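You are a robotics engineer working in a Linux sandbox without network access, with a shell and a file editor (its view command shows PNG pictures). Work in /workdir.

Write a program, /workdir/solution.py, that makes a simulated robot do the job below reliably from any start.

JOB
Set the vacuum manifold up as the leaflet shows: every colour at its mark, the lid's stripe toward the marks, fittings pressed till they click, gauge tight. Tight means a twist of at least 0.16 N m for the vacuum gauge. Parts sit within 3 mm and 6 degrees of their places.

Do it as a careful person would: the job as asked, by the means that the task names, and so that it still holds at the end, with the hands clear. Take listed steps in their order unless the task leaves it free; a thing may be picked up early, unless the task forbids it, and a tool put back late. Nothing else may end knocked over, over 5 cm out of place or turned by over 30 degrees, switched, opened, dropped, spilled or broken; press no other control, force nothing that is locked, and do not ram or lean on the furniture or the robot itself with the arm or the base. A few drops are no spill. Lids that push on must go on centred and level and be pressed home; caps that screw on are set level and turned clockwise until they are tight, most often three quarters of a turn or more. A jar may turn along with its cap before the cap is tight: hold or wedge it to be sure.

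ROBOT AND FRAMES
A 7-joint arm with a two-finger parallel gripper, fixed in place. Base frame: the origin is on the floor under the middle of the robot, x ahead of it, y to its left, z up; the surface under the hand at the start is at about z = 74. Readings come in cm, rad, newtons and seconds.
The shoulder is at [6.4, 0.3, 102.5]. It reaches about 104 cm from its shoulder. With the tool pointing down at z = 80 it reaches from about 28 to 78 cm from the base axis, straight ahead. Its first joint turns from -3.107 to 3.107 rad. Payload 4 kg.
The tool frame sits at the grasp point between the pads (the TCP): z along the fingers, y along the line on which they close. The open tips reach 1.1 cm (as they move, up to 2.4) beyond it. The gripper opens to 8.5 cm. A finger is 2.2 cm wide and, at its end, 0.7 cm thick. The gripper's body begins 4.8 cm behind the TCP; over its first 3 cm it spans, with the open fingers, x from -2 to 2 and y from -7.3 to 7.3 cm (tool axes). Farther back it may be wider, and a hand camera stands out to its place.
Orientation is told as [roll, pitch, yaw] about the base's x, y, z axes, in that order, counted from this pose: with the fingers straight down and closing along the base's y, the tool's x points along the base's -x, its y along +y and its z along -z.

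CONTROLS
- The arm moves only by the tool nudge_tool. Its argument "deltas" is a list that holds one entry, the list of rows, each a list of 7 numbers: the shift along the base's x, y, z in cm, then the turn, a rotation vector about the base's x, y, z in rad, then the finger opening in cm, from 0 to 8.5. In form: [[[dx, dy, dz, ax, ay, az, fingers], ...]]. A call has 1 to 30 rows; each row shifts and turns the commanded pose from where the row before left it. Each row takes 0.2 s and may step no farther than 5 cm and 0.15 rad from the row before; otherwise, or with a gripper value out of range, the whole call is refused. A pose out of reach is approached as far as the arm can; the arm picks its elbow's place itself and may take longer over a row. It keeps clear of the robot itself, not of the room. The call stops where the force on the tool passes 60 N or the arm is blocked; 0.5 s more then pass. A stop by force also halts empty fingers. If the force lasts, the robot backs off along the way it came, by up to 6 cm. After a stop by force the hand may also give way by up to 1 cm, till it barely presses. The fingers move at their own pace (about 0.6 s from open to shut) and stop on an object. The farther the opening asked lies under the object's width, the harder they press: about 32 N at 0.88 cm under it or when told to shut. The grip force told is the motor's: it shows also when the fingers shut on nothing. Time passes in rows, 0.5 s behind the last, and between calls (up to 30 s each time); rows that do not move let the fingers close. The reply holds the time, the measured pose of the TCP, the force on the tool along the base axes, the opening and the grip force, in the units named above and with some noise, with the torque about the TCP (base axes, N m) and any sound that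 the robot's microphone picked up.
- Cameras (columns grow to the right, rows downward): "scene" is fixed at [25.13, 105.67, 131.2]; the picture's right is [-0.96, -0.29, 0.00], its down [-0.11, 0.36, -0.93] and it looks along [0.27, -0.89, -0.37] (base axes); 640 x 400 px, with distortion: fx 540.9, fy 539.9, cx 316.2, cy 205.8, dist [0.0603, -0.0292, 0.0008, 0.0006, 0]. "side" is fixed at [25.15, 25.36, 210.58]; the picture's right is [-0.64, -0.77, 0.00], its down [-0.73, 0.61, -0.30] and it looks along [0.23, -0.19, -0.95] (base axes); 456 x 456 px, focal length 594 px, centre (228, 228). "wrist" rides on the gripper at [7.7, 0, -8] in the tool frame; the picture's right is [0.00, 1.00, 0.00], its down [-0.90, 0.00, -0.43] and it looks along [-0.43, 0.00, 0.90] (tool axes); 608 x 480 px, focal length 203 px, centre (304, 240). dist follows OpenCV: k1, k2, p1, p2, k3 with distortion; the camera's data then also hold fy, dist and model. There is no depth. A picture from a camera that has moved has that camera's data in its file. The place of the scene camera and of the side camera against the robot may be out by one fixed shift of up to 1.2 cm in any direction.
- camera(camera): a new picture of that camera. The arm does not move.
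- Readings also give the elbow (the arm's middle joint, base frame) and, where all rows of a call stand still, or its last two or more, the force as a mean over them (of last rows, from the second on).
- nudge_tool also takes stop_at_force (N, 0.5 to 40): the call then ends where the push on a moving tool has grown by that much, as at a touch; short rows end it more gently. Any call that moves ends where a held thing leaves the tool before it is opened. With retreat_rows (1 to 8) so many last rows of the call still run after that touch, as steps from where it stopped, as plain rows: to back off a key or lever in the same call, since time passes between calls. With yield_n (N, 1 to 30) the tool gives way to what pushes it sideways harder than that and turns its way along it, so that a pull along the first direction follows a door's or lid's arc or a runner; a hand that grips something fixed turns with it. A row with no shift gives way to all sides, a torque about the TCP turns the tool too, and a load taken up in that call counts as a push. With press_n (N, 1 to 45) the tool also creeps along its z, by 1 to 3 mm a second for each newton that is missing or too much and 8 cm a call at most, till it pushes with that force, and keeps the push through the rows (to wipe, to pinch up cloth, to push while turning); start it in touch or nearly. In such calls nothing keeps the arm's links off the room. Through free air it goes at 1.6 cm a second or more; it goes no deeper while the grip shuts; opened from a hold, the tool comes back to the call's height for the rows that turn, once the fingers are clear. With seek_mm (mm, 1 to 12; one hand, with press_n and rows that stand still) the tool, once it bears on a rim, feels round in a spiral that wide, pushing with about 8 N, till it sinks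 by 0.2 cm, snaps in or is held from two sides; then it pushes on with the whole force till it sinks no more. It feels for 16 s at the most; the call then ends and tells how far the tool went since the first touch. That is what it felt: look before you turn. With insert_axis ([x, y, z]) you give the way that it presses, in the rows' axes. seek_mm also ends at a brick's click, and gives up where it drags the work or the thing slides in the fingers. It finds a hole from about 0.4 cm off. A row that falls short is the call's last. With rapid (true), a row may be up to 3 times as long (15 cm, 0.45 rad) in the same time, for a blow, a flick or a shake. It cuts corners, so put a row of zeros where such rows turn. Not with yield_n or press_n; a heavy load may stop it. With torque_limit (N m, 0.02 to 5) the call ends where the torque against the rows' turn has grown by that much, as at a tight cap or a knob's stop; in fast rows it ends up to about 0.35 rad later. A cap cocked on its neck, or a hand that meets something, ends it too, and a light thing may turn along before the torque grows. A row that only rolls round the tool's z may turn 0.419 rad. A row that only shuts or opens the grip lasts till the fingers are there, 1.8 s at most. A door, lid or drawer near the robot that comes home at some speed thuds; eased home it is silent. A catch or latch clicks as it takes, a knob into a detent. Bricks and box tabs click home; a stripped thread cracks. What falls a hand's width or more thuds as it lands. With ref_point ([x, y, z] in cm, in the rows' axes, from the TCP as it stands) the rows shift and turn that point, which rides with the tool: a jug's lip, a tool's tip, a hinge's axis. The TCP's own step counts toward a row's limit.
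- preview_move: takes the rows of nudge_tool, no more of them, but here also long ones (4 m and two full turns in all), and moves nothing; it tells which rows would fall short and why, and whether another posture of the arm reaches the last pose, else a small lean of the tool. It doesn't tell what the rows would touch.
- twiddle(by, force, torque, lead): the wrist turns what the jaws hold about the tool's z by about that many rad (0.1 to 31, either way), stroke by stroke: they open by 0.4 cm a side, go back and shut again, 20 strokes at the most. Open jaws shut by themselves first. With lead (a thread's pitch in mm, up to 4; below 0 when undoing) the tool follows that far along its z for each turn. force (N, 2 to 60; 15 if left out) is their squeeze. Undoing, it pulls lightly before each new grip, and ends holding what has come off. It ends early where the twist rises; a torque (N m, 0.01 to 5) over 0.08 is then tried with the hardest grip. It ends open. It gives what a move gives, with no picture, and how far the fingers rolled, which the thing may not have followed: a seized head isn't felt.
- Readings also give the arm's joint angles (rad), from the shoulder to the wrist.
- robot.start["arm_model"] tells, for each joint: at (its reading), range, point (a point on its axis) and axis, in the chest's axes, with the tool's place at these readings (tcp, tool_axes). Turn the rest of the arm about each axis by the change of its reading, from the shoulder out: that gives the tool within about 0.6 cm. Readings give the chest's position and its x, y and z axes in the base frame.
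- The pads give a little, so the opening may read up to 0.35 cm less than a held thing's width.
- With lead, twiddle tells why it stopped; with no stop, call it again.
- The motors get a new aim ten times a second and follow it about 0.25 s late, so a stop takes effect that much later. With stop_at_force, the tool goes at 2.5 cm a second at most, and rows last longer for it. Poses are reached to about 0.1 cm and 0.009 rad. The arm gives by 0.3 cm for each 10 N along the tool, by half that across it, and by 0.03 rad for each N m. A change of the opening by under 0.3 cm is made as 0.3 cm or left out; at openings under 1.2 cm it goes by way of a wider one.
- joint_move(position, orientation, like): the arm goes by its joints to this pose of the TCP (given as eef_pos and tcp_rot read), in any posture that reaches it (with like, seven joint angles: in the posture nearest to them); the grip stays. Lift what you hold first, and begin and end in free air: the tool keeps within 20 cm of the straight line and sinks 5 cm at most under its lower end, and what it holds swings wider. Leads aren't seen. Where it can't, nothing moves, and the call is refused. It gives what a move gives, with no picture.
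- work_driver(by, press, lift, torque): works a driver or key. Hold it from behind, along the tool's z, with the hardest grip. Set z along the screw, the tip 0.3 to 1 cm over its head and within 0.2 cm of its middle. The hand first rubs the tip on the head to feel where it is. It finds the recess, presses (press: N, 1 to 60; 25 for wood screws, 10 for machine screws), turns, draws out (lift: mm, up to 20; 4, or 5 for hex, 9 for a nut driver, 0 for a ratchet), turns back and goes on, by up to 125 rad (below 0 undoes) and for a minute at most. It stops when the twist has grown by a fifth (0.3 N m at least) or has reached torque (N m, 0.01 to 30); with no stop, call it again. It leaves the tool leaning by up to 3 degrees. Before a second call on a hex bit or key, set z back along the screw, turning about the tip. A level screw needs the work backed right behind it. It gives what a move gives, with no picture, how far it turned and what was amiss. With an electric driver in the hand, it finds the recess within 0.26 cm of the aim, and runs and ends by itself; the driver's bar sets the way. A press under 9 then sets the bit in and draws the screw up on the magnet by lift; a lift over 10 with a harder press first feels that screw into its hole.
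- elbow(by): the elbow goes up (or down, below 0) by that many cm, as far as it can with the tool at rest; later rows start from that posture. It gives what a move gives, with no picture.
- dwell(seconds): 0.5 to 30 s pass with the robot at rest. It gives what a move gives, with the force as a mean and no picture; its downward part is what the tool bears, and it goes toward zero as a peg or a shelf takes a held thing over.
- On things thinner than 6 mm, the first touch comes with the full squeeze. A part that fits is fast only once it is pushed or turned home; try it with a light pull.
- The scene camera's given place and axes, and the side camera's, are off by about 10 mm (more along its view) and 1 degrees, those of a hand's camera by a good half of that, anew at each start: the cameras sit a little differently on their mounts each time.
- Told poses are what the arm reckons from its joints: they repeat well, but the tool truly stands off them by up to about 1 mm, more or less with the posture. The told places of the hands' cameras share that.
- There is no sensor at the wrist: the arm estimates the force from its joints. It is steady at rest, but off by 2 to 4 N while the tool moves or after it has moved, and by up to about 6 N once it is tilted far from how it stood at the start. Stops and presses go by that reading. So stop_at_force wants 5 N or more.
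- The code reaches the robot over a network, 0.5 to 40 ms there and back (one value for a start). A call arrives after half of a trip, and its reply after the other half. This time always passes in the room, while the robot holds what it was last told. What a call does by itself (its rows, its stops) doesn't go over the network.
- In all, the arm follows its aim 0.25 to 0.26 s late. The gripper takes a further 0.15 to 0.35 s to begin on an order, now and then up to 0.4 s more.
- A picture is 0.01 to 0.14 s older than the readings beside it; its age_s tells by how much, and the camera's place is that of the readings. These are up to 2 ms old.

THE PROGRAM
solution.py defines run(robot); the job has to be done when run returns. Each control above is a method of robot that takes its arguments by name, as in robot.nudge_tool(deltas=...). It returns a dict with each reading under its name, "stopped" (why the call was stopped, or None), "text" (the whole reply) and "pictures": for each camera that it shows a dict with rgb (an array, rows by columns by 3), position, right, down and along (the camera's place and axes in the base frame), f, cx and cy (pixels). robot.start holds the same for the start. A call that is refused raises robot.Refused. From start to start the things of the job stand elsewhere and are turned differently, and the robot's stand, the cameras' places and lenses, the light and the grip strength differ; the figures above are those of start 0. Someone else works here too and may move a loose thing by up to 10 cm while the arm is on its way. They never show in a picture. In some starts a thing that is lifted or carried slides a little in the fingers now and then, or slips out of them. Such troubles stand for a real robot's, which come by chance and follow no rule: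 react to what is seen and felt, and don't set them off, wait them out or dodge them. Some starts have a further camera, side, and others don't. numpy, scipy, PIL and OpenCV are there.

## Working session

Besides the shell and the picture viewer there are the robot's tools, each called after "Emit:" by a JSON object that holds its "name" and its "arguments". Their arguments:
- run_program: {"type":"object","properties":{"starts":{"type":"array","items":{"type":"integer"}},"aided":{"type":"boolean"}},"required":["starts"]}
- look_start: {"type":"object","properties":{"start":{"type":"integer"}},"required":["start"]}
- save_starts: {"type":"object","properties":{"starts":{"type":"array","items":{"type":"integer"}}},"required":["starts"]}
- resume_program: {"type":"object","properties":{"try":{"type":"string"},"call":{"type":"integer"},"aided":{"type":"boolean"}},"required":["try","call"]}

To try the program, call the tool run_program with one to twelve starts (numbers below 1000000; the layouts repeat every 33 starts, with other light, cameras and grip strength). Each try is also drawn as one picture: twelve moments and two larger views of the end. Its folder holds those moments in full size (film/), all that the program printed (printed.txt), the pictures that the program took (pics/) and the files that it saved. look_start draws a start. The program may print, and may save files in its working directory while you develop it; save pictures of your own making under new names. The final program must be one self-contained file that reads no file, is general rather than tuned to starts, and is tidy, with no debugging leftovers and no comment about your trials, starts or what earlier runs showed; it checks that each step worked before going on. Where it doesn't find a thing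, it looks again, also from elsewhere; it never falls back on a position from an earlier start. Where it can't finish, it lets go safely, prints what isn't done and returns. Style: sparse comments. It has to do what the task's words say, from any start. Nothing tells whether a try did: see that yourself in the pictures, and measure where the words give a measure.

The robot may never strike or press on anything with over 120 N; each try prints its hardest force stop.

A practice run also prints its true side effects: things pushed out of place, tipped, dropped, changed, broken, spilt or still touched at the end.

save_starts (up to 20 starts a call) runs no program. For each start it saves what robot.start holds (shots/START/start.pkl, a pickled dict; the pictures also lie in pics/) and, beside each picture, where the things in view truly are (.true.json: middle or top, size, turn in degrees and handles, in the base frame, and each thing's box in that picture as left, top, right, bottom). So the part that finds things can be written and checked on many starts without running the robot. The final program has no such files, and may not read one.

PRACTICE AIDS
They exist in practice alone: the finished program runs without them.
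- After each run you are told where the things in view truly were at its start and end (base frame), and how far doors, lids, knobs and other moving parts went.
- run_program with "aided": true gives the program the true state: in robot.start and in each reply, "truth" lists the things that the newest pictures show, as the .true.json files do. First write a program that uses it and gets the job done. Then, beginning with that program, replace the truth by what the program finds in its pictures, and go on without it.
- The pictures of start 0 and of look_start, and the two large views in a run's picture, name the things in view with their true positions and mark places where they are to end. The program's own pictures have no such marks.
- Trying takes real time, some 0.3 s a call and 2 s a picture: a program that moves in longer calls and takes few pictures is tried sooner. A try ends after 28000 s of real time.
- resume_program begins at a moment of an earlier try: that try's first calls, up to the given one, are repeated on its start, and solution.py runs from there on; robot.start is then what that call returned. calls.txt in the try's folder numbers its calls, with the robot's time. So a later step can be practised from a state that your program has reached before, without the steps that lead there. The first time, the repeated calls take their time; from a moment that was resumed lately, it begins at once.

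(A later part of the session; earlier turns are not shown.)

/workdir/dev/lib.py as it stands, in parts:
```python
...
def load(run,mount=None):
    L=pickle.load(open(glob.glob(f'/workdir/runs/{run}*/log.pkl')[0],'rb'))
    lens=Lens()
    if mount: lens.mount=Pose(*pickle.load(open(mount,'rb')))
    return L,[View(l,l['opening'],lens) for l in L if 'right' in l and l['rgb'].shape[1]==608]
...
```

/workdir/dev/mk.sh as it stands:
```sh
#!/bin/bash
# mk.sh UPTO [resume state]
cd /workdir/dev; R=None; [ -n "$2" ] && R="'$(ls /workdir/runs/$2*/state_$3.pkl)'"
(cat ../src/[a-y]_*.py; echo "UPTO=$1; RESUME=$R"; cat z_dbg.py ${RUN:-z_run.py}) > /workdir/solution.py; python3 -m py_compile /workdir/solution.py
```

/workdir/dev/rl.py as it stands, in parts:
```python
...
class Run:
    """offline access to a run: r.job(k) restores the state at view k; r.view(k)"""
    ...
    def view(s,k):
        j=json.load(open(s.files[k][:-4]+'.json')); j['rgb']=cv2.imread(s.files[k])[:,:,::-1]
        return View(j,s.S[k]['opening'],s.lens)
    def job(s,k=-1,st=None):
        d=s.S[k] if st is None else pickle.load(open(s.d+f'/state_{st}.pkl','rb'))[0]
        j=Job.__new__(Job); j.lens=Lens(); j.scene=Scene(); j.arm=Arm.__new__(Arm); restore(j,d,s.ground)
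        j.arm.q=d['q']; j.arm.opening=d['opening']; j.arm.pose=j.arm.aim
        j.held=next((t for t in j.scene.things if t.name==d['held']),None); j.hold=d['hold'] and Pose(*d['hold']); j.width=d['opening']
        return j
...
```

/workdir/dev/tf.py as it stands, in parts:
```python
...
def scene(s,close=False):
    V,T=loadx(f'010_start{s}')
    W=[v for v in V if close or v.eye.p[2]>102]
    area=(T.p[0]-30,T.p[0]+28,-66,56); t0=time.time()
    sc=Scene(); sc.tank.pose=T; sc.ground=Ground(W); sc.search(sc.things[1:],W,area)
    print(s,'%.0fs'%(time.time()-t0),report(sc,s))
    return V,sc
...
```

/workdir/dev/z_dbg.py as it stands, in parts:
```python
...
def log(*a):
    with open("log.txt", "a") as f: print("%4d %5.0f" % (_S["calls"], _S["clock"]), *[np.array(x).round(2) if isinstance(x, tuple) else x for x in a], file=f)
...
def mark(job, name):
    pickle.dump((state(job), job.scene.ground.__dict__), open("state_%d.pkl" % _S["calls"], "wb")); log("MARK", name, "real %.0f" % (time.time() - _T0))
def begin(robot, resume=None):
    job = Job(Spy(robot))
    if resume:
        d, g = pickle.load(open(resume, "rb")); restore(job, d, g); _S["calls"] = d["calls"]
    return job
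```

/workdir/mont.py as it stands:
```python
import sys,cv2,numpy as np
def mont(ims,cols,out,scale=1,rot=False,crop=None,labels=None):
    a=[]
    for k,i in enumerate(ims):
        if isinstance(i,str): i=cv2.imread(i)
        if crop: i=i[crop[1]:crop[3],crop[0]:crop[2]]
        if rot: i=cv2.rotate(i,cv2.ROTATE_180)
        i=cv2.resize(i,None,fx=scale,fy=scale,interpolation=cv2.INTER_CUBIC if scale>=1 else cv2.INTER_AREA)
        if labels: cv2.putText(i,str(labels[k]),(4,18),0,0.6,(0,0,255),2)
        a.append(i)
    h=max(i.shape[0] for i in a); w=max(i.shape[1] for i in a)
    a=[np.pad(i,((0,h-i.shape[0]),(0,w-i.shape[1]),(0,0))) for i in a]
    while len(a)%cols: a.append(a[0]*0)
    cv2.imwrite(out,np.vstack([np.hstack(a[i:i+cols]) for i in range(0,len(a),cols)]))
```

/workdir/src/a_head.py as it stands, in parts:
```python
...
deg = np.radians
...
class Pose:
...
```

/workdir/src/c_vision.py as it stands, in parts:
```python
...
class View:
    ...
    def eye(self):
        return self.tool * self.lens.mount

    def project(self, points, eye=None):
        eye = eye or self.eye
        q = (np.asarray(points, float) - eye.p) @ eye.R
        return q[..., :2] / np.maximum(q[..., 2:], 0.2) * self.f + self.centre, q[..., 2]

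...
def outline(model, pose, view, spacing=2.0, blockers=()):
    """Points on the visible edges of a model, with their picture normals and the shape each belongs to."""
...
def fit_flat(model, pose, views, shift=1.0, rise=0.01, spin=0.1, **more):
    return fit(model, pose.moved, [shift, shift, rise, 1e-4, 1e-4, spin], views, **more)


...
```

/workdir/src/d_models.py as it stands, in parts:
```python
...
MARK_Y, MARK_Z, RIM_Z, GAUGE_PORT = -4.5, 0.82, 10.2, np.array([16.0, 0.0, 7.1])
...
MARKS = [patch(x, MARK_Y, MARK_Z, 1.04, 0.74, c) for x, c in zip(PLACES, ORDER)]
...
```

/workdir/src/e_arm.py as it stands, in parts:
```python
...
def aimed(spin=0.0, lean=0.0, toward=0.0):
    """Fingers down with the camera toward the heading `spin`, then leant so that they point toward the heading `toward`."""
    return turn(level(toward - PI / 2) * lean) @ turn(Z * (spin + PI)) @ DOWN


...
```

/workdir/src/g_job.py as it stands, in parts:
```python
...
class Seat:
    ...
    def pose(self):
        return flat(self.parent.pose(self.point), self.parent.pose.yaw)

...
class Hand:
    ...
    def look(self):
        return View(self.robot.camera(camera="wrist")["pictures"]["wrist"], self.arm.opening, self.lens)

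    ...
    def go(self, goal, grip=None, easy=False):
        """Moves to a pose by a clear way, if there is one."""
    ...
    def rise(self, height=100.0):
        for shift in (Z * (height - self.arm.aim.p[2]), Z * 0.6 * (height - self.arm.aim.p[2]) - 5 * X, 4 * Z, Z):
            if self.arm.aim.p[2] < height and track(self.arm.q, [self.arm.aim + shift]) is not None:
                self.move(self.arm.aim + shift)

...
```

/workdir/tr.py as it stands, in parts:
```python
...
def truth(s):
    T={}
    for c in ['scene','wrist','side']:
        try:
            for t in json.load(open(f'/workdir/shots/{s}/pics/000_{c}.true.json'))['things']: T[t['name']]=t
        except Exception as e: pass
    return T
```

```bash
cd /workdir && cat src/h_steps.py; cat dev/z_dbg.py dev/z_run.py; cat dev/rl.py; cat lg.sh; ls runs dev
```

```text
class Job(Hand):
    """The leaflet's steps."""

    def sight(self, seat, view):
        """Refines the place of a seat's parent from a picture taken just over it."""
        scene, parent = self.scene, seat.parent
        blockers = scene.blockers(parent, self.held, scene.lid, scene.tank) + self.held.opaque(self.arm.pose * self.hold)
        model = NUT + MARKS if parent is scene.tank else parent.model
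        if parent in scene.stopcocks:
            parent, model = scene.lid, scene.lid.model
        result = fit_flat(model, parent.pose, [view], shift=0.12, spin=0.01, reaches=(6, 4, 2.5, 1.5), blockers=blockers)
        log("  sight", parent.name, "%.2f %d" % (result.score, result.count), result.x[[0, 1, 5]], result.spread[:2] if result.count else 0)  #DBG
        if result.count > 40 and result.score > 0.2:
            change = result.pose * parent.pose.inv()
            for thing in {scene.tank, parent} | {t for t in scene.things if t.done}:
                thing.pose = change * thing.pose

    def hover(self, seat, gap):
        """Sets the held thing upright just over its seat, by pictures of both."""
        arm = self.arm
        for _ in range(3):
            view = self.look()
            self.check_hold(view)
            self.sight(seat, view)
            now = arm.pose * self.hold
            if len(seat.yaws) < 3:
                want = min(seat.poses(), key=lambda pose: abs(wrap(pose.yaw - now.yaw)))
            else:
                want = Pose(seat.pose.p, align(now.R[:, 2], Z) @ now.R)
            want += (seat.depth + gap) * Z
            error = now.twist_to(want)
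            log("  hover error", error)  #DBG
            self.move(arm.exact(want * self.hold.inv()), step=0.5, swing=0.05)
            if np.linalg.norm(error[:2]) < 0.2 and np.linalg.norm(error[3:]) < 0.04:
                break
        self.move(arm.exact(want * self.hold.inv()), step=0.5)

    def offset(self, seat):
        """The held thing's distance beside its seat, and its height over it."""
        off = (self.arm.pose * self.hold).p - seat.pose.p
        return np.hypot(*off[:2]), off[2]

    def push(self, force, rows=2, **options):
        self.arm.stay(rows, press_n=force, insert_axis=[0, 0, -1], **options)
        log("  push", force, options, self.arm.force, self.arm.reply["text"].split("]]")[-1].replace("\n", " | "))  #DBG
        return "click" in self.arm.reply["text"]

    def insert(self, seat):
        """Lowers the held thing into its seat."""
        arm, thing = self.arm, self.held
        for attempt in range(4):
            self.hover(seat, 0.45)
            log("  over", self.offset(seat), arm.force)  #DBG
            if seat.depth > 1 or not thing.keys:
                arm.move(arm.aim + -(0.45 + min(seat.depth, 1)) * Z, step=0.2, stop_at_force=6)
            else:
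                arm.move(arm.aim + -(0.45 + seat.depth + 0.1) * Z, step=0.12, stop_at_force=5)
            log("  lowered", self.offset(seat), arm.force, arm.stopped)  #DBG
            if thing.keys and self.offset(seat)[1] > seat.depth - 0.35:
                self.push(6, seek_mm=2 + 0.5 * attempt)
                log("  sought", self.offset(seat))  #DBG
            aside, height = self.offset(seat)
            if height < max(seat.depth - 0.35, 0.2) and aside < 0.45:
                if height > 0.3 and seat.depth > 1:
                    arm.move(arm.aim + -(height - 0.4) * Z, step=0.4, stop_at_force=8)
                    arm.move(arm.aim + -(self.offset(seat)[1] + 0.3) * Z, step=0.15, stop_at_force=6)
                    log("  down", self.offset(seat), arm.force, arm.stopped, arm.pose.p)  #DBG
                if self.offset(seat)[1] < 0.6:
                    return
            self.move(arm.aim + (seat.depth + 0.8 - self.offset(seat)[1]) * Z, step=0.4)
        raise Setback("it does not go in")

    def bring(self, thing, views, seat):
        """Takes a thing and sets it into its seat. It is still held afterwards."""
        above = seat.depth + 1.6
        choice = self.choose(thing, thing.grips(), seat.poses(), above)
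        if not choice:
            return False
        self.take(thing, views, *choice)
        self.carry(seat.poses(), above)
        self.insert(seat)
        return True

    def rests(self, thing):
        """Poses in which a thing can lie on a bare part of the table, well in reach."""
        scene = self.scene
        obstacles = scene.obstacles(thing)
        size = max(thing.length / 2, 2) if thing.keys else 10
        spots = scene.ground.bare[(scene.ground.bare[:, :2] % 2 == 0).all(1)]
        spots = spots[np.abs(np.linalg.norm(spots[:, :2], axis=1) - 52) < 16]
        space = np.array([min(obstacles.solids and min(s.distance(p + 0.5 * Z) for s in obstacles.solids), scene.ground.margin(p) - 1, size + 5) for p in spots])
        poses = []
        for spot in spots[np.argsort(-space + 0.03 * np.linalg.norm(spots - thing.centre, axis=1))[:1 if thing.keys else 12]]:
            for yaw in deg(np.arange(0, 360, 15)):
                if thing.keys:
                    side = heading(thing.pose.R[2]) if not thing.upright else 0
                    pose = Pose(spot + (thing.radius + 0.1) * Z, turn(Z * yaw) @ turn(-Y * PI / 2) @ turn(-Z * side)) * Pose(-np.array(thing.pivot))
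                else:
                    pose = flat(spot, yaw)
                points = pose(thing.hull())
                if Obstacles(obstacles.solids, 0).gap(points) > 1.2 and scene.ground.margin(points).min() > 1:
                    poses.append(pose)
        return poses

    def shift(self, thing, views, seat):
        """Lays a thing where it can be taken well."""
        before, poses = thing.pose, []
        for pose in self.rests(thing):
            thing.pose = pose
            for grip, _ in self.takes(thing, sorted(thing.grips(), key=lambda g: g.cost)[:24])[:4]:
                self.width = grip.width
                if reachable(pose * grip.pose) and (not seat or self.puts(thing, grip.pose, seat.poses(), 2)):
                    poses.append(pose)
                    break
        thing.pose = before
        choice = self.choose(thing, thing.spare_grips(), poses, 4)
        if not choice:
            return False
        self.take(thing, views, *choice)
        self.set_down(self.carry(poses, 4))
        return True

    def set_down(self, end):
        self.move(self.arm.exact(end + 1 * Z), step=1.5)
        self.arm.move(self.arm.exact(end + -0.1 * Z), step=0.2, stop_at_force=6)
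        self.let_go()

    def take_from_above(self, thing, views, turned=0.0):
        """Grips a seated thing along its axis, such that the wrist can then turn it by an angle."""
        grips = [g for g in thing.grips() if g.pose.R[2, 2] < -0.999]
        spin = Pose(thing.pose.p, turn(Z * turned)) * Pose(-thing.pose.p)
        wing = thing.pose.R[:, 0]
        others = self.scene.obstacles(thing)
        options = self.takes(thing, grips)
        options.sort(key=lambda o: abs(wrap(heading((thing.pose * o[0].pose).R[:, 0]) + turned / 2 - heading(thing.centre - SHOULDER))))
        for grip, opening in options:
            tool = thing.pose * grip.pose
            half = Pose(tool.p, turn(Z * turned / 2) @ tool.R)
            if others.hand_gap(spin * tool, grip.width + 0.45) > 0.15:
                for way, q in plans(self.arm.q, self.arm.aim, tool + 3.5 * Z, self.clearance(opening, self.arm.opening), [tool, half, spin * tool]):
                    self.take(thing, views, grip, opening, way)
                    return
        raise Setback("no grip from above")

    def tighten(self, gauge, views):
        self.take_from_above(gauge, views)
        arm = self.arm
        for _ in range(6):
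            arm.read(self.robot.twiddle(by=12.0, force=15, torque=0.22, lead=1.0))
            log("  twiddle", arm.pose.p, arm.stopped, arm.reply["fingers rolled"])  #DBG
            if "torque asked" in arm.reply["text"]:
                break
        self.let_go()
        return "torque asked" in arm.reply["text"] or True

    def click(self, seat):
        """Presses the held fitting till it clicks."""
        heard = False
        for force in (12, 18, 25, 32, 40):
            heard = self.push(force, 8)
            log("  pressed", force, self.offset(seat), heard)  #DBG
            if heard:
                break
        self.arm.move(self.arm.pose + 0.02 * Z)
        log("  eased", self.offset(seat), self.arm.force)  #DBG
        return heard

    def finish_stopcock(self, stopcock, views, seat):
        arm = self.arm
        goal = self.scene.tank.pose.yaw - PI / 2
        self.take_from_above(stopcock, views, wrap(goal - stopcock.pose.yaw))
        for k in range(3):
            angle = wrap(goal - (arm.pose * self.hold).yaw)
            log("  turn %.1f" % np.degrees(angle))  #DBG
            if abs(angle) < 0.03:
                break
            axis = (arm.pose * self.hold).p
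            self.move(*[Pose(axis, turn(Z * angle * t)) * Pose(-axis) * arm.aim for t in (0.5, 1)], swing=0.1)
            self.check_hold(self.look())
        heard = self.click(seat)
        self.let_go()
        return heard

    def install(self, thing, seat):
        scene = self.scene
        pressed = False
        for attempt in range(8):
            try:
                log(thing.name, "attempt", attempt)  #DBG
                views = self.find(thing)
                log("  at", thing.pose.p, thing.pose.R[:, 2], "yaw %.1f" % np.degrees(thing.pose.yaw), "merit %.2f" % thing.merit, "seat", seat.pose.p)  #DBG
                if not seat.holds(thing):
                    if self.bring(thing, views, seat):
                        pressed = (thing is scene.plug or thing in scene.columns or thing is scene.lid) and self.click(seat)
                        self.let_go()
                    elif not self.shift(thing, views, seat):
                        raise Setback("no grip")
                    continue
                if thing is scene.gauge:
                    self.tighten(thing, views)
                elif thing in scene.stopcocks:
                    self.finish_stopcock(thing, views, seat)
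                elif thing is scene.rack and np.cos(thing.pose.yaw - scene.tank.pose.yaw) < 0:
                    thing.pose = thing.pose * flat((0, 0, 0), PI)
                thing.done = True
                return True
            except Setback as setback:
                log("  SETBACK", setback)  #DBG
                self.recover()
        return False

    def recover(self):
        arm = self.arm
        if self.held and arm.opening > max(self.width - 0.5, 0.1):
            raise RuntimeError("still holding")
        if self.held:
            self.held.pose = None
        self.held, self.hold = None, None
        arm.stay(1, grip=max(arm.grip, arm.opening + 0.6))
        self.rise(min(arm.pose.p[2] + 7, 100))

    def steps(self):
        scene = self.scene
        x = dict(zip(ORDER, PLACES))
        yield scene.gauge, Seat(scene.tank, GAUGE_PORT - 0.5 * Z, 0.5)
        yield scene.rack, Seat(scene.tank, (0, 0, 1.0), RIM_Z - 1.0, (0, PI))
        for tube in scene.tubes:
            yield tube, Seat(scene.rack, (x[tube.colour], 0, 0.35), RACK_TOP - 0.35)
        yield scene.lid, Seat(scene.tank, (0, 0, RIM_Z - 0.3), 0.3, (0,))
        for fitting in scene.stopcocks + [scene.plug]:
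            yield fitting, Seat(scene.lid, (x[fitting.colour], 0, PORT_TOP - LUER), LUER)
        for column, stopcock in zip(scene.columns, scene.stopcocks):
            yield column, Seat(stopcock, (0, 0, stopcock.length - LUER), LUER)
import pickle, time, os, traceback
np.set_printoptions(precision=2, suppress=True, linewidth=250)
_T0 = time.time(); _S = dict(calls=0, clock=0, views=[])
def log(*a):
    with open("log.txt", "a") as f: print("%4d %5.0f" % (_S["calls"], _S["clock"]), *[np.array(x).round(2) if isinstance(x, tuple) else x for x in a], file=f)
class Spy:
    def __init__(s, robot): s.r = robot; s.start = robot.start; s.Refused = robot.Refused
    def __getattr__(s, name):
        def call(**kw):
            _S["calls"] += 1; r = getattr(s.r, name)(**kw); _S["clock"] = r.get("clock", _S["clock"])
            with open("replies.txt", "a") as f: print(_S["calls"], name, {k: v for k, v in kw.items() if k != "deltas"}, len(kw.get("deltas", [[]])[0]), r["text"].replace("\n", " | "), file=f)
            return r
        return call
def state(job):
    P = lambda p: None if p is None else (p.p, p.R)
    g = job.scene.ground
    return dict(calls=_S["calls"], mount=P(job.lens.mount), table=job.lens.table, things={t.name: (P(t.pose), t.merit, t.done) for t in job.scene.things},
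                held=job.held and job.held.name, hold=P(job.hold), opening=job.arm.opening, q=job.arm.q, aim=P(job.arm.aim), rounds=job.rounds)
def restore(job, d, ground=None):
    P = lambda p: None if p is None else Pose(*p)
    job.lens.mount, job.lens.table, job.rounds = P(d["mount"]), d["table"], d["rounds"]
    for t in job.scene.things:
        p, t.merit, t.done = d["things"][t.name]; t.pose = P(p)
    if ground: job.scene.ground = Ground.__new__(Ground); job.scene.ground.__dict__ = ground
    job.arm.aim = P(d["aim"]); job.arm.grip = d["opening"]
_look = Hand.look
def look(self):
    v = _look(self); _S["views"].append(state(self)); pickle.dump(_S["views"], open("views.pkl", "wb")); log("  look", len(_S["views"]) - 1); return v
Hand.look = look
def mark(job, name):
    pickle.dump((state(job), job.scene.ground.__dict__), open("state_%d.pkl" % _S["calls"], "wb")); log("MARK", name, "real %.0f" % (time.time() - _T0))
def begin(robot, resume=None):
    job = Job(Spy(robot))
    if resume:
        d, g = pickle.load(open(resume, "rb")); restore(job, d, g); _S["calls"] = d["calls"]
    return job
def run(robot):
    job = begin(robot, RESUME)
    try:
        if not RESUME:
            job.survey(); mark(job, "survey")
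        for k, (thing, seat) in enumerate(job.steps()):
            if not thing.done and k < UPTO:
                ok = job.install(thing, seat); mark(job, thing.name + " " + str(ok))
                if not ok: print("failed", thing.name); break
    except Exception:
        log(traceback.format_exc()); print(traceback.format_exc()[-600:])
from lib import *
import json
exec(compile(open('/workdir/dev/z_dbg.py').read().split('_look =')[0].replace('def log(','def _log('),'dbg','exec'),globals())
np.set_printoptions(precision=2,suppress=True,linewidth=200)
def log(*a): print(*a)
import lib
class Run:
    """offline access to a run: r.job(k) restores the state at view k; r.view(k)"""
    def __init__(s,name):
        s.d=glob.glob(f'/workdir/runs/{name}')[0]; s.S=pickle.load(open(s.d+'/views.pkl','rb'))
        s.files=sorted(glob.glob(s.d+'/pics/*_wrist.png'))[-len(s.S):]
        st=sorted(glob.glob(s.d+'/state_*.pkl')); s.ground=pickle.load(open(st[0],'rb'))[1] if st else None
        s.lens=Lens(); s.lens.mount=Pose(*s.S[-1]['mount']); s.lens.table=s.S[-1]['table']
    def view(s,k):
        j=json.load(open(s.files[k][:-4]+'.json')); j['rgb']=cv2.imread(s.files[k])[:,:,::-1]
        return View(j,s.S[k]['opening'],s.lens)
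    def job(s,k=-1,st=None):
        d=s.S[k] if st is None else pickle.load(open(s.d+f'/state_{st}.pkl','rb'))[0]
        j=Job.__new__(Job); j.lens=Lens(); j.scene=Scene(); j.arm=Arm.__new__(Arm); restore(j,d,s.ground)
        j.arm.q=d['q']; j.arm.opening=d['opening']; j.arm.pose=j.arm.aim
        j.held=next((t for t in j.scene.things if t.name==d['held']),None); j.hold=d['hold'] and Pose(*d['hold']); j.width=d['opening']
        return j
    def draw(s,k,centre=None,half=(130,100),zoom=2,st=None):
        v=s.view(k); j=s.job(k if st is None else st); it=[(t.model,v.tool*j.hold if t is j.held else t.pose) for t in j.scene.things if t.pose and t.model]
        if isinstance(centre,str): t=[t for t in j.scene.things if t.name==centre][0]; centre=v.tool(j.hold(t.pivot)) if t is j.held else t.centre
        if centre is None: centre=v.tool((0,0,2))
        im=draw(v,it,centre,half,zoom); cv2.putText(im,str(k),(4,18),0,0.6,(0,0,255),2); return im
def T(j,name): return [t for t in j.scene.things if t.name==name][0]
if __name__=='__main__':
    # rl.py RUN cols zoom half centre|- views...
    r=Run(sys.argv[1]); z=float(sys.argv[3]); h=int(sys.argv[4]); c=None if sys.argv[5]=='-' else sys.argv[5]
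    mont([r.draw(int(k.split(':')[0]),c,(h,int(h*.8)),z,int(k.split(':')[1]) if ':' in k else None) for k in sys.argv[6:]],int(sys.argv[2]),'/workdir/v/a.png')
#!/bin/bash
# lg.sh RUN [from] [n]
grep -v "  look" /workdir/runs/$1/log.txt | tail -n +${2:-1} | head -${3:-60} | cut -c1-${4:-200}
dev:
base.py
cal0.py
cal1.py
ex1.py
ex2.py
ex3.py
g1.py
g2.py
g3.py
kin.py
lib.py
mk.sh
mount1.pkl
rl.py
t.py
tf.py
x1.py
x2.py
x3.py
x4.py
xb.py
z_dbg.py
z_run.py

runs:
003_start1
004_start1
005_start1
006_start6
007_start1
008_start1
009_start1
010_start0
010_start12
010_start15
010_start2
010_start22
010_start25
010_start28
010_start31
011_start1
012_start1
```

```bash
cd /workdir && ./lg.sh 012_start1 1 80 220; ls runs/012_start1 runs/012_start1/film | head -60; cat dev/lib.py
```

```text
  79     0 rack attempt 0
  83   262   refit lid tray 0.00 0 [0. 0. 0.]
  83   262   refit rack 0.41 740 [ 0.16  0.04 -0.12]
  83   262   searched ['red stopcock'] missing ['red stopcock']
  83   262   at [ 81.31 -45.7   74.73] [0.08 0.   1.  ] yaw -32.0 merit 0.41 seat [68.97 -7.23 75.  ]
  83   262   grip cost 1.06 open 5.60 lean 31 [-3.93  0.    2.88] axis [-0.57  0.   -0.82] tried 3
  86   271   last look 0.71 352, all 0.55 [-0.09  0.04  0.08]
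  88   274   at grip [-0.03  0.07 -0.04] [-1.7 -0.2 -0.5] None
  89   275   shut 4.46 of 4.50 43.4 [-1.1 -0.4  0.8] None
  92   277   hold firm 0.70 304 [ 0.07  0.03 -0.06  0.   -0.    0.   -0.  ] slid 0.71 [ 0.09  0.02 -0.08  0.01 -0.    0.   -0.  ]
  99   291 rack attempt 1
 104   303   refit rack 0.41 821 [ 0.14 -0.04  0.02]
 104   303   searched ['red stopcock'] missing ['red stopcock']
 104   303   at [54.06 -4.04 74.07] [-0. -0.  1.] yaw 60.2 merit 0.41 seat [68.97 -7.23 75.  ]
 104   303   grip cost 0.00 open 1.51 lean 0 [0.   0.   8.64] axis [ 0.  0. -1.] tried 1
 107   306   last look 0.70 347, all 0.50 [ 0.05 -0.07 -0.03]
 109   308   at grip [-0.09  0.01 -0.  ] [ 0.1 -0.3  2.2] None
 110   310   shut 0.61 of 0.41 43.1 [-0.5 -0.4  2.3] None
 113   312   hold firm 0.66 329 [ 0.03  0.01  0.04 -0.    0.01  0.   -0.  ] slid 0.66 [ 0.07  0.    0.06 -0.    0.    0.   -0.  ]
 115   318   hold firm 0.60 330 [ 0.01  0.01 -0.    0.   -0.01  0.   -0.  ] slid 0.62 [ 0.17  0.02 -0.08  0.   -0.03  0.   -0.  ]
 115   318   sight tank 0.03 28 [0.   0.01 0.  ] [0.12 0.11]
 115   318   hover error [-0.   -0.2  -1.23 -0.   -0.   -0.  ]
 117   320   over [0.07 9.63] [-1.   1.  -0.5]
 118   321   lowered [0.06 9.17] [-1.6 -0.3  2.3] stopped in row 6: the force on the tool changed by as much as was asked; the commanded pose now lies on the row's line, as far along as the tool got
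 120   322   hold firm 0.60 331 [ 0.01 -0.   -0.    0.   -0.    0.   -0.  ] slid 0.62 [ 0.15  0.01 -0.07  0.   -0.02  0.   -0.  ]
 120   322   sight tank 0.03 29 [0.01 0.01 0.  ] [0.12 0.11]
 120   322   hover error [-0.02 -0.02 -0.39  0.   -0.   -0.  ]
 122   324   over [0.03 9.68] [-0.7  0.8 -0.2]
 123   326   lowered [0.09 9.16] [-0.3  0.5  1.9] stopped in row 7: the force on the tool changed by as much as was asked; the commanded pose now lies on the row's line, as far along as the tool got
 125   327   hold firm 0.61 332 [ 0.01  0.03 -0.01  0.    0.    0.   -0.  ] slid 0.62 [ 0.12  0.03 -0.07  0.   -0.01  0.   -0.  ]
 125   327   sight tank 0.07 27 [0.01 0.01 0.  ] [0.11 0.12]
 125   327   hover error [-0.05  0.01 -0.34 -0.    0.01  0.01]
 127   328   over [0.03 9.69] [-0.5 -1.3  1. ]
 128   330   lowered [0.06 9.19] [-0.3 -0.3  2.1] stopped in row 7: the force on the tool changed by as much as was asked; the commanded pose now lies on the row's line, as far along as the tool got
 130   331   hold firm 0.61 332 [ 0.01  0.   -0.    0.   -0.    0.   -0.  ] slid 0.61 [ 0.12 -0.   -0.07  0.   -0.02  0.   -0.  ]
 130   331   sight tank 0.20 25 [-0.  0. -0.] [0.1  0.12]
 130   331   hover error [ 0.01 -0.04 -0.33 -0.   -0.    0.  ]
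 132   333   over [0.07 9.75] [-1.2 -0.1 -0.2]
 133   335   lowered [0.03 9.17] [-1.6  2.   2.7] stopped in row 6: the force on the tool changed by as much as was asked; the commanded pose now lies on the row's line, as far along as the tool got
 134   336   SETBACK it does not go in
 134   336 Traceback (most recent call last):
  File "solution.py", line 1776, in install
    if self.bring(thing, views, seat):
       ~~~~~~~~~~^^^^^^^^^^^^^^^^^^^^
  File "solution.py", line 1664, in bring
    self.insert(seat)
    ~~~~~~~~~~~^^^^^^
  File "solution.py", line 1654, in insert
    raise Setback("it does not go in")
<run_path>.Setback: it does not go in

During handling of the above exception, another exception occurred:

Traceback (most recent call last):
  File "solution.py", line 1861, in run
    ok = job.install(thing, seat); mark(job, thing.name + " " + str(ok))
  File "solution.py", line 1792, in install
    self.recover()
    ~~~~~~~~~~~~^^
  File "solution.py", line 1798, in recover
    raise RuntimeError("still holding")
RuntimeError: still holding

runs/012_start1:
calls.txt
film
film.png
log.txt
pics
printed.txt
replies.txt
solution.py
views.pkl

runs/012_start1/film:
00_0s.png
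01_18s.png
02_31s.png
03_55s.png
04_84s.png
05_97s.png
06_113s.png
07_128s.png
08_240s.png
09_286s.png
10_319s.png
11_336s.png
import sys,glob,pickle,os
sys.path.insert(0,'/workdir')
_ns={}
for _f in sorted(glob.glob('/workdir/src/[a-y]_*.py')):
    exec(compile(open(_f).read(),_f,'exec'),globals())
from mont import mont
np.set_printoptions(precision=3,suppress=True,linewidth=200)
def draw(view,items,centre=None,half=40,zoom=5,blockers=()):
    im=np.clip(view.rgb*255,0,255).astype(np.uint8)[:,:,::-1]
    if centre is None: c=view.centre; 
    else: c=view.project(centre)[0]
    hx,hy=(half,half) if np.isscalar(half) else half
    M=np.array([[zoom,0,zoom*(hx-c[0])],[0,zoom,zoom*(hy-c[1])]],float)
    im=cv2.warpAffine(im,M,(int(2*hx*zoom),int(2*hy*zoom)),flags=cv2.INTER_CUBIC)
    for model,pose in items:
        P,uv,n,o=outline(model,pose,view,1.5,blockers)
        for u in uv@M[:,:2].T+M[:,2]: cv2.circle(im,(int(round(u[0])),int(round(u[1]))),1 if zoom>2 else 0,(255,0,255),-1)
    return im
from scipy.optimize import least_squares
def hull_dist(view,pts,uv):
    a=view.project(pts)[0]; o=cv2.convexHull(a.astype(np.float32),returnPoints=False).ravel(); a=a[o]
    s=np.roll(a,-1,0)-a; n=np.c_[s[:,1],-s[:,0]]/(np.linalg.norm(s,axis=1)[:,None]+1e-9)
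    return (uv@n.T-(a*n).sum(1)).max(1)
def measure(fn,par,inst,sig=(1,1,1,.1,.1,.3),reaches=(5,3,2,2),blockers=(),psig=0.3,quiet=False):
    """inst: list of [pose, views, extra kwargs]"""
    names=list(par); p=np.array([par[k] for k in names],float); p0=p.copy(); sig=np.array(sig,float)
    poses=[i[0] for i in inst]
    for reach in reaches:
        obs=[]
        for j,i in enumerate(inst):
            m=fn(**dict(zip(names,p)),**(i[2] if len(i)>2 else {}))
            for v in i[1]:
                P,uv,n,o=outline(m,poses[j],v,1.5,blockers)
                if not len(uv): continue
                off,s=find_edges(m,v,uv,n,o,reach); k=s>0.4
                obs.append((j,v,(uv+n*off[:,None])[k],o[k]))
        def res(x):
            out=[(x[:len(p)]-p0)/psig]; ms=[fn(**dict(zip(names,x[:len(p)])),**(i[2] if len(i)>2 else {})) for i in inst]
            T=[poses[j].moved(x[len(p)+6*j:len(p)+6*j+6]) for j in range(len(inst))]
            for j in range(len(inst)): out.append(x[len(p)+6*j:len(p)+6*j+6]/sig)
            for j,v,uv,o in obs:
                for k in set(o): out.append(hull_dist(v,T[j](ms[j][k].points),uv[o==k]))
            return np.concatenate(out)
        r=least_squares(res,np.r_[p,np.zeros(6*len(inst))],loss='cauchy',f_scale=reach/4,max_nfev=12,diff_step=None)
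        p=r.x[:len(p)]; poses=[poses[j].moved(r.x[len(p)+6*j:len(p)+6*j+6]) for j in range(len(inst))]
    if not quiet:
        print({k:round(float(v),3) for k,v in zip(names,p)},'mad %.2f'%np.median(np.abs(r.fun)))
        for q in poses: print('   ',q.p,'yaw %.1f'%np.degrees(q.yaw),'z',q.R[:,2])
    return dict(zip(names,p)),poses
def load(run,mount=None):
    L=pickle.load(open(glob.glob(f'/workdir/runs/{run}*/log.pkl')[0],'rb'))
    lens=Lens()
    if mount: lens.mount=Pose(*pickle.load(open(mount,'rb')))
    return L,[View(l,l['opening'],lens) for l in L if 'right' in l and l['rgb'].shape[1]==608]
def loadx(run):
    d=glob.glob(f'/workdir/runs/{run}*')[0]
    L=pickle.load(open(d+'/log.pkl','rb')); st=pickle.load(open(d+'/state.pkl','rb'))
    lens=Lens(); lens.mount=Pose(*st['mount']); lens.table=st['table']
    return [View(l,l['opening'],lens) for l in L],Pose(*st['tank'])

def wire(view,solids,scale=1):
    im=np.clip(view.rgb*255,0,255).astype(np.uint8)[:,:,::-1].copy(); im=cv2.resize(im,None,fx=scale,fy=scale)
    for b in solids:
        c=corners(-b.half,b.half)
        for i,j in combinations(range(8),2):
            if (c[i]!=c[j]).sum()==1:
                uv,d=view.project(b.pose(np.linspace(c[i],c[j],40)))
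                for u in uv[d>1]*scale: cv2.circle(im,(int(u[0]),int(u[1])),1,(255,0,255),-1)
    return im
def log(*a): pass
```

View /workdir/start0/pics/000_scene.png

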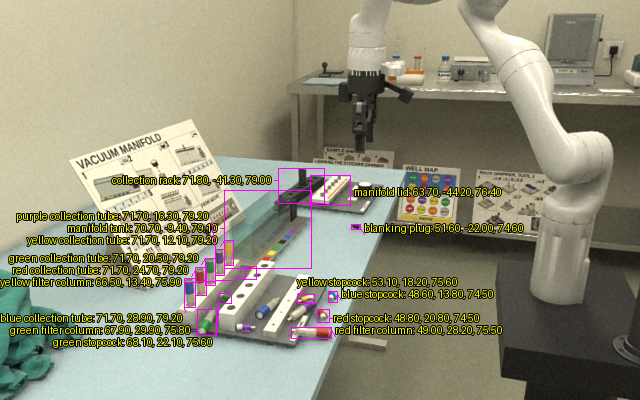

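```bash
cd /workdir && cat runs/012_start1/printed.txt | head -20; python3 tr.py 1 2>/dev/null | head -30; cat tr.py; python3 - <<'E'
import json,glob
f=glob.glob('/workdir/shots/1/pics/*.true.json')
print(f)
for t in json.load(open(f[0])):
    print(t)
E
```

```text
y", line 1664, in bring
    self.insert(seat)
    ~~~~~~~~~~~^^^^^^
  File "solution.py", line 1654, in insert
    raise Setback("it does not go in")
<run_path>.Setback: it does not go in

During handling of the above exception, another exception occurred:

Traceback (most recent call last):
  File "solution.py", line 1861, in run
    ok = job.install(thing, seat); mark(job, thing.name + " " + str(ok))
  File "solution.py", line 1792, in install
    self.recover()
    ~~~~~~~~~~~~^^
  File "solution.py", line 1798, in recover
    raise RuntimeError("still holding")
RuntimeError: still holding

import json
def truth(s):
    T={}
    for c in ['scene','wrist','side']:
        try:
            for t in json.load(open(f'/workdir/shots/{s}/pics/000_{c}.true.json'))['things']: T[t['name']]=t
        except Exception as e: pass
    return T
['/workdir/shots/1/pics/000_wrist.true.json', '/workdir/shots/1/pics/000_side.true.json', '/workdir/shots/1/pics/000_scene.true.json']
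time_s
things
```

View /workdir/runs/012_start1/film/11_336s.png

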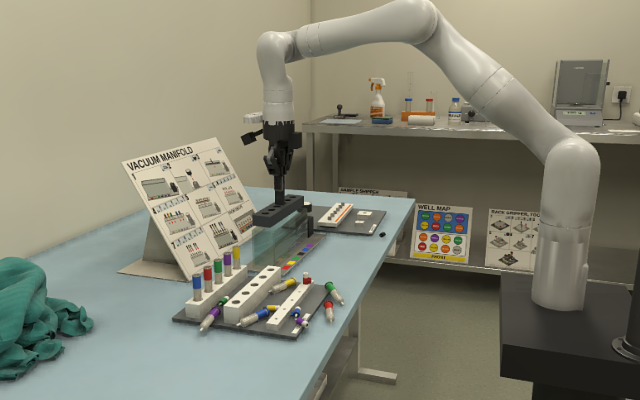

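```bash
cd /workdir && python3 - <<'E'
from tr import truth
for k,t in truth(1).items():
    if any(w in k for w in ('tank','rack','lid','red')): print({a:b for a,b in t.items() if a!='box'})
E
cd dev; python3 - <<'E'
from rl import *
r=Run('012_start1')
j=r.job(7)
print(j.scene.tank.pose.p, np.degrees(j.scene.tank.pose.yaw))
for k in range(len(r.S)):
    v=r.view(k); f=fit_flat(MARKS,j.scene.tank.pose,[v],reaches=(8,5,3,2)); print(k,v.eye.p,'%.2f %d'%(f.score,f.count),f.pose.p,np.degrees(f.pose.yaw))
r=Run('011_start1')
for k in range(len(r.S)):
    v=r.view(k); j=r.job(k)
    if not j.scene.tank.pose: continue
    f=fit_flat(MARKS,j.scene.tank.pose,[v],reaches=(8,5,3,2))
    if f.count>50: print(k,v.eye.p,'%.2f %d'%(f.score,f.count),f.pose.p,np.degrees(f.pose.yaw).round(2), j.scene.tank.pose.p)
E
```

```text
{'name': 'manifold tank', 'centre': [68.4, -10.3, 79.1], 'size': [31.0, 11.0, 10.2], 'yaw': -93.0, 'tilt': 0, 'foot_top_z': [74.0, 84.2]}
{'name': 'collection rack', 'centre': [81.5, -45.6, 78.8], 'size': [21.1, 4.5, 7.9], 'yaw': -32.0, 'tilt': 5, 'foot_top_z': [74.0, 83.5]}
{'name': 'manifold lid', 'centre': [64.0, -41.2, 76.4], 'size': [22.4, 5.8, 2.7], 'yaw': -88.0, 'tilt': 0, 'foot_top_z': [75.1, 77.8]}
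{'name': 'red collection tube', 'centre': [71.7, 24.7, 79.2], 'size': [1.6, 1.6, 7.6], 'yaw': -90.0, 'tilt': 0, 'foot_top_z': [75.4, 83.0]}
{'name': 'red stopcock', 'centre': [55.4, 12.1, 77.1], 'size': [1.2, 1.8, 3.2], 'yaw': -90.0, 'tilt': 0, 'foot_top_z': [75.5, 78.7]}
{'name': 'red filter column', 'centre': [47.8, 20.9, 74.8], 'size': [1.9, 1.9, 7.0], 'yaw': -157.0, 'tilt': 88, 'foot_top_z': [73.3, 76.3]}
[68.97 -7.23 74.  ] -92.73376313594434
0 [ 75.83 -42.55  94.66] 0.00 0 [68.97 -7.23 74.  ] -92.73376313594434
1 [ 68.61 -45.91  90.5 ] 0.00 0 [68.97 -7.23 74.  ] -92.73376313594434
2 [ 68.56 -38.27  84.51] 0.00 0 [68.97 -7.23 74.  ] -92.73376313594434
3 [ 68.51 -38.22  84.24] 0.00 0 [68.97 -7.23 74.  ] -92.73376313594434
4 [47.61 -3.93 93.44] 0.77 162 [68.89 -7.22 74.  ] -92.44070206762312
5 [59.66 -0.59 93.53] 0.84 206 [68.92 -7.27 74.  ] -92.64248100401498
6 [47.1  -0.64 94.67] 0.81 63 [68.69 -7.22 74.  ] -91.79778765149541
7 [46.94 -0.61 94.  ] 0.66 54 [68.66 -7.23 74.  ] -91.97086155037918
8 [ 76.86  -6.75 102.92] 0.02 132 [67.82 -6.67 74.  ] -94.6689266532014
9 [ 76.83  -6.83 102.11] 0.02 134 [68.22 -6.87 74.  ] -94.19128115709259
10 [ 76.71  -6.96 102.1 ] 0.02 135 [68.36 -6.86 74.  ] -93.85168976013736
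11 [ 76.81  -6.79 102.04] 0.02 134 [68.23 -6.8  74.  ] -94.25307794215561
1 [61.47 -6.93 97.48] 0.89 222 [68.9  -7.24 74.  ] -92.71 [68.75 -7.71 74.  ]
2 [ 65.59 -16.73  98.2 ] 0.68 173 [68.89 -7.24 74.  ] -92.62 [68.75 -7.71 74.  ]
3 [66.79  2.4  97.86] 0.76 172 [68.9  -7.25 74.  ] -92.62 [68.75 -7.71 74.  ]
4 [60.7  -8.48 97.43] 0.86 215 [68.9  -7.26 74.  ] -92.71 [68.75 -7.71 74.  ]
6 [ 64.98   8.74 102.95] 0.89 79 [68.83 -7.3  74.  ] -92.88 [68.9  -7.25 74.  ]
7 [ 57.05 -10.32 103.05] 0.80 167 [68.94 -7.28 74.  ] -92.67 [68.9  -7.25 74.  ]
8 [ 65.   -32.41 102.84] 0.59 100 [68.99 -7.41 74.  ] -92.73 [68.9  -7.25 74.  ]
10 [62.87 -6.83 88.1 ] 0.79 380 [68.9  -7.25 74.01] -92.67 [68.9  -7.25 74.  ]
12 [59.83 14.21 94.37] 0.78 194 [68.87 -7.26 74.  ] -92.72 [68.9  -7.25 74.  ]
14 [67.86 27.23 94.33] 0.86 57 [68.83 -7.18 74.  ] -92.57 [68.9  -7.25 74.  ]
15 [67.83 15.22 94.38] 0.76 192 [68.85 -7.24 74.  ] -92.75 [68.9  -7.25 74.  ]
18 [ 43.67 -41.28  91.21] 0.71 100 [68.81 -7.45 74.  ] -92.41 [68.9  -7.25 74.  ]
19 [ 43.64 -41.22  90.89] 0.70 98 [68.78 -7.51 74.  ] -92.44 [68.9  -7.25 74.  ]
20 [ 67.89 -15.47  95.44] 0.56 156 [68.98 -7.24 74.  ] -92.88 [68.9  -7.25 74.  ]
21 [ 62.78 -20.15  94.15] 0.88 93 [68.98 -7.27 74.  ] -92.84 [68.97 -7.23 74.  ]
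22 [ 71.37 -17.82  94.27] 0.34 72 [68.94 -7.19 74.  ] -92.57 [68.97 -7.23 74.  ]
23 [ 75.94 -24.84  96.5 ] 0.57 139 [68.98 -7.26 74.  ] -92.73 [68.97 -7.23 74.  ]
```

```bash
cd /workdir/dev; python3 - <<'E'
from rl import *
r=Run('011_start1')
j=r.job(12)
t=j.scene.tank
ims=[]
for k in (1,7):
    v=r.view(k)
    im=np.clip(v.rgb*255,0,255).astype(np.uint8)[:,:,::-1]
    c=v.project(t.pose((0,0,8)))[0]; z=3.5
    M=np.array([[z,0,z*(200-c[0])],[0,z,z*(70-c[1])]],float)
    im=cv2.warpAffine(im,M,(1400,490),flags=cv2.INTER_CUBIC)
    for hx,hy in ((10.8,2.53),(11.2,2.9)):
        P=np.array([(x,y,RIM_Z) for x in np.linspace(-hx,hx,13) for y in (-hy,hy)]+[(x,y,RIM_Z) for y in np.linspace(-hy,hy,4) for x in (-hx,hx)])
        for u in v.project(t.pose(P))[0]@M[:,:2].T+M[:,2]: cv2.circle(im,(int(round(u[0])),int(round(u[1]))),1,(255,0,255),-1)
    ims.append(im)
mont(ims,1,'/workdir/v/a.png')
E
```

```text
(no output)
```

View /workdir/v/a.png

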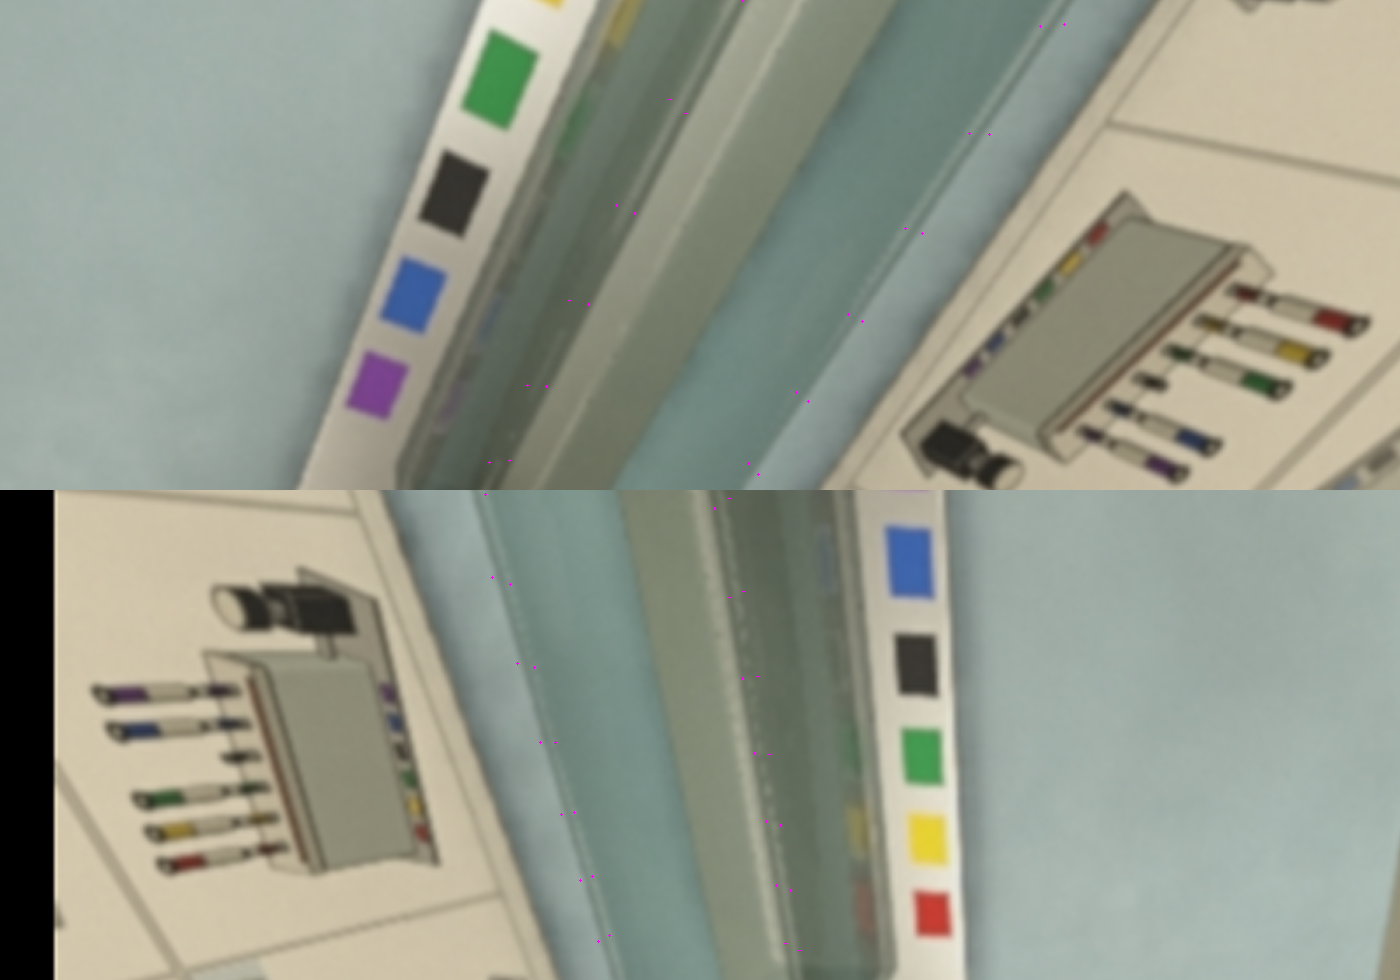

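```bash
cd /workdir/dev; python3 - <<'E'
from rl import *
r=Run('012_start1')
j=r.job(9)
t=j.scene.tank
ims=[]
for k in (8,):
    v=r.view(k)
    im=np.clip((v.rgb**0.7)*255,0,255).astype(np.uint8)[:,:,::-1]
    c=v.project(t.pose((0,0,10)))[0]; z=4.5
    M=np.array([[z,0,z*(170-c[0])],[0,z,z*(100-c[1])]],float)
    im=cv2.warpAffine(im,M,(1530,900),flags=cv2.INTER_CUBIC)
    for hx,hy in ((10.8,2.53),(11.2,2.9)):
        P=np.array([(x,y,RIM_Z) for x in np.linspace(-hx,hx,13) for y in (-hy,hy)]+[(x,y,RIM_Z) for y in np.linspace(-hy,hy,4) for x in (-hx,hx)])
        for u in v.project(t.pose(P))[0]@M[:,:2].T+M[:,2]: cv2.circle(im,(int(round(u[0])),int(round(u[1]))),2,(0,0,255),-1)
    P,uv,n,o=outline(j.held.model,v.tool*j.hold,v,4)
    for u in uv@M[:,:2].T+M[:,2]: cv2.circle(im,(int(round(u[0])),int(round(u[1]))),1,(255,0,255),-1)
    ims.append(im)
mont(ims,1,'/workdir/v/a.png')
print(j.hold.p,j.hold.R)
E
```

```text
[0.08 0.03 8.68] [[-0.  1. -0.]
 [ 1.  0. -0.]
 [-0. -0. -1.]]
```

View /workdir/v/a.png

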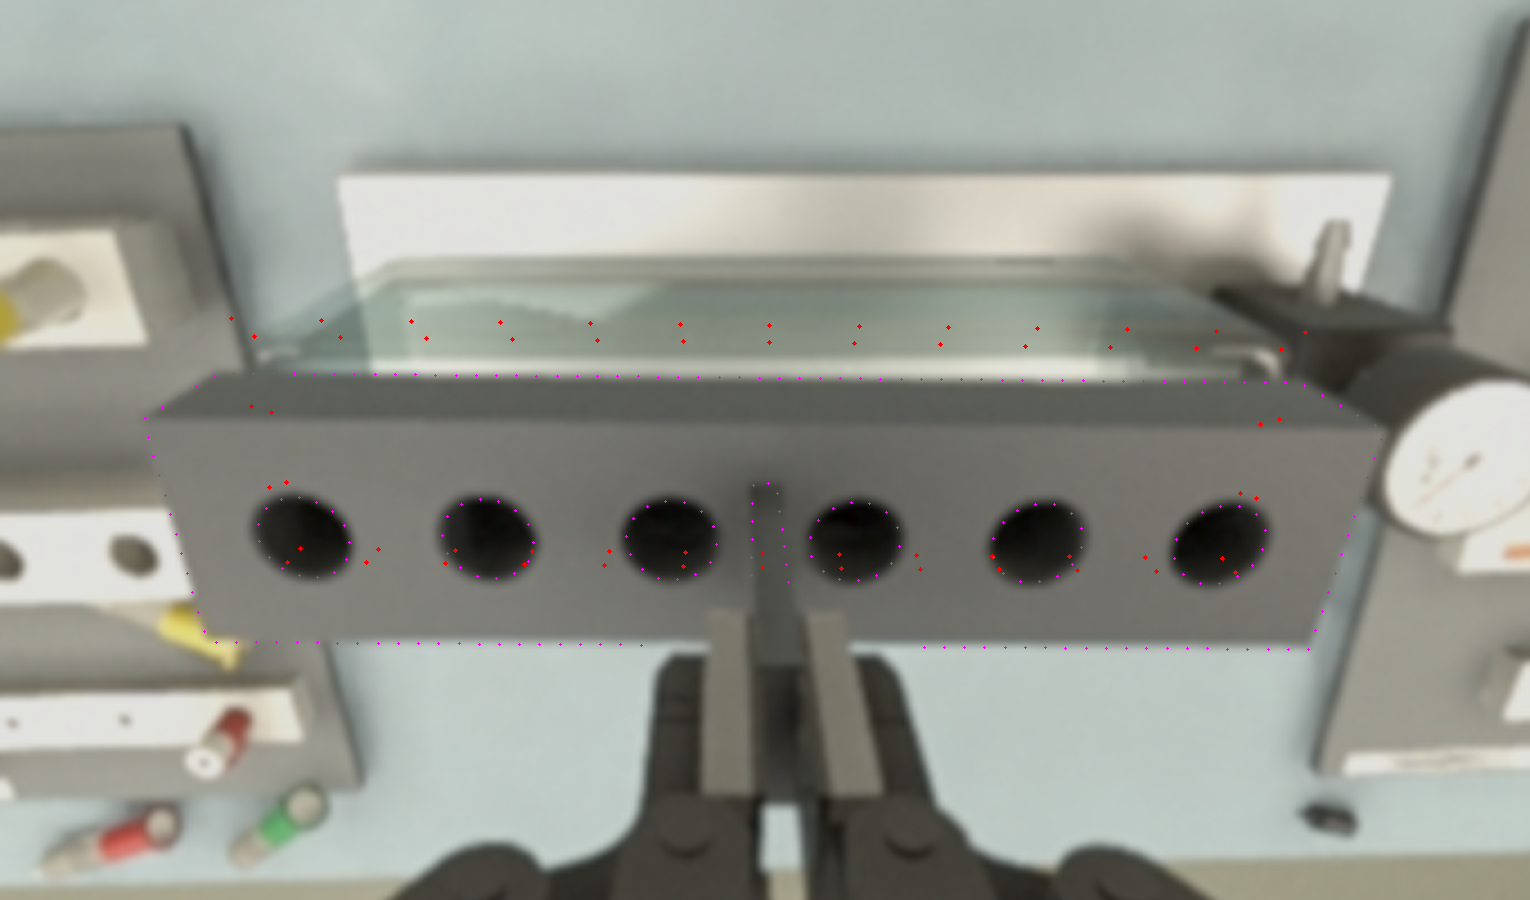

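```bash
cd /workdir/dev; cat > r_rim.py <<'E'
def run(robot):
    job = begin(robot, RESUME)
    t = job.scene.tank.pose
    job.rise()
    for (x, y, z), spin in (((0, -2.7, 20), 180), ((-10.9, 0, 18), 180), ((-10.9, -2.7, 18), 180), ((0, 2.7, 20), 0), ((-10.9, 2.7, 18), 0), ((10.9, 2.7, 20), 0), ((10.9, -2.7, 20), 180), ((0,-9,20),180)):
        R = aimed(deg(spin))
        eye = t((x, y, z))
        ok = job.go(Pose(eye - R @ job.lens.mount.p, R))
        log(x, y, ok)
        if ok: job.look()
    mark(job, "rim")
E
RUN=r_rim.py ./mk.sh 2 011_start1 79
```

```text
(no output)
```

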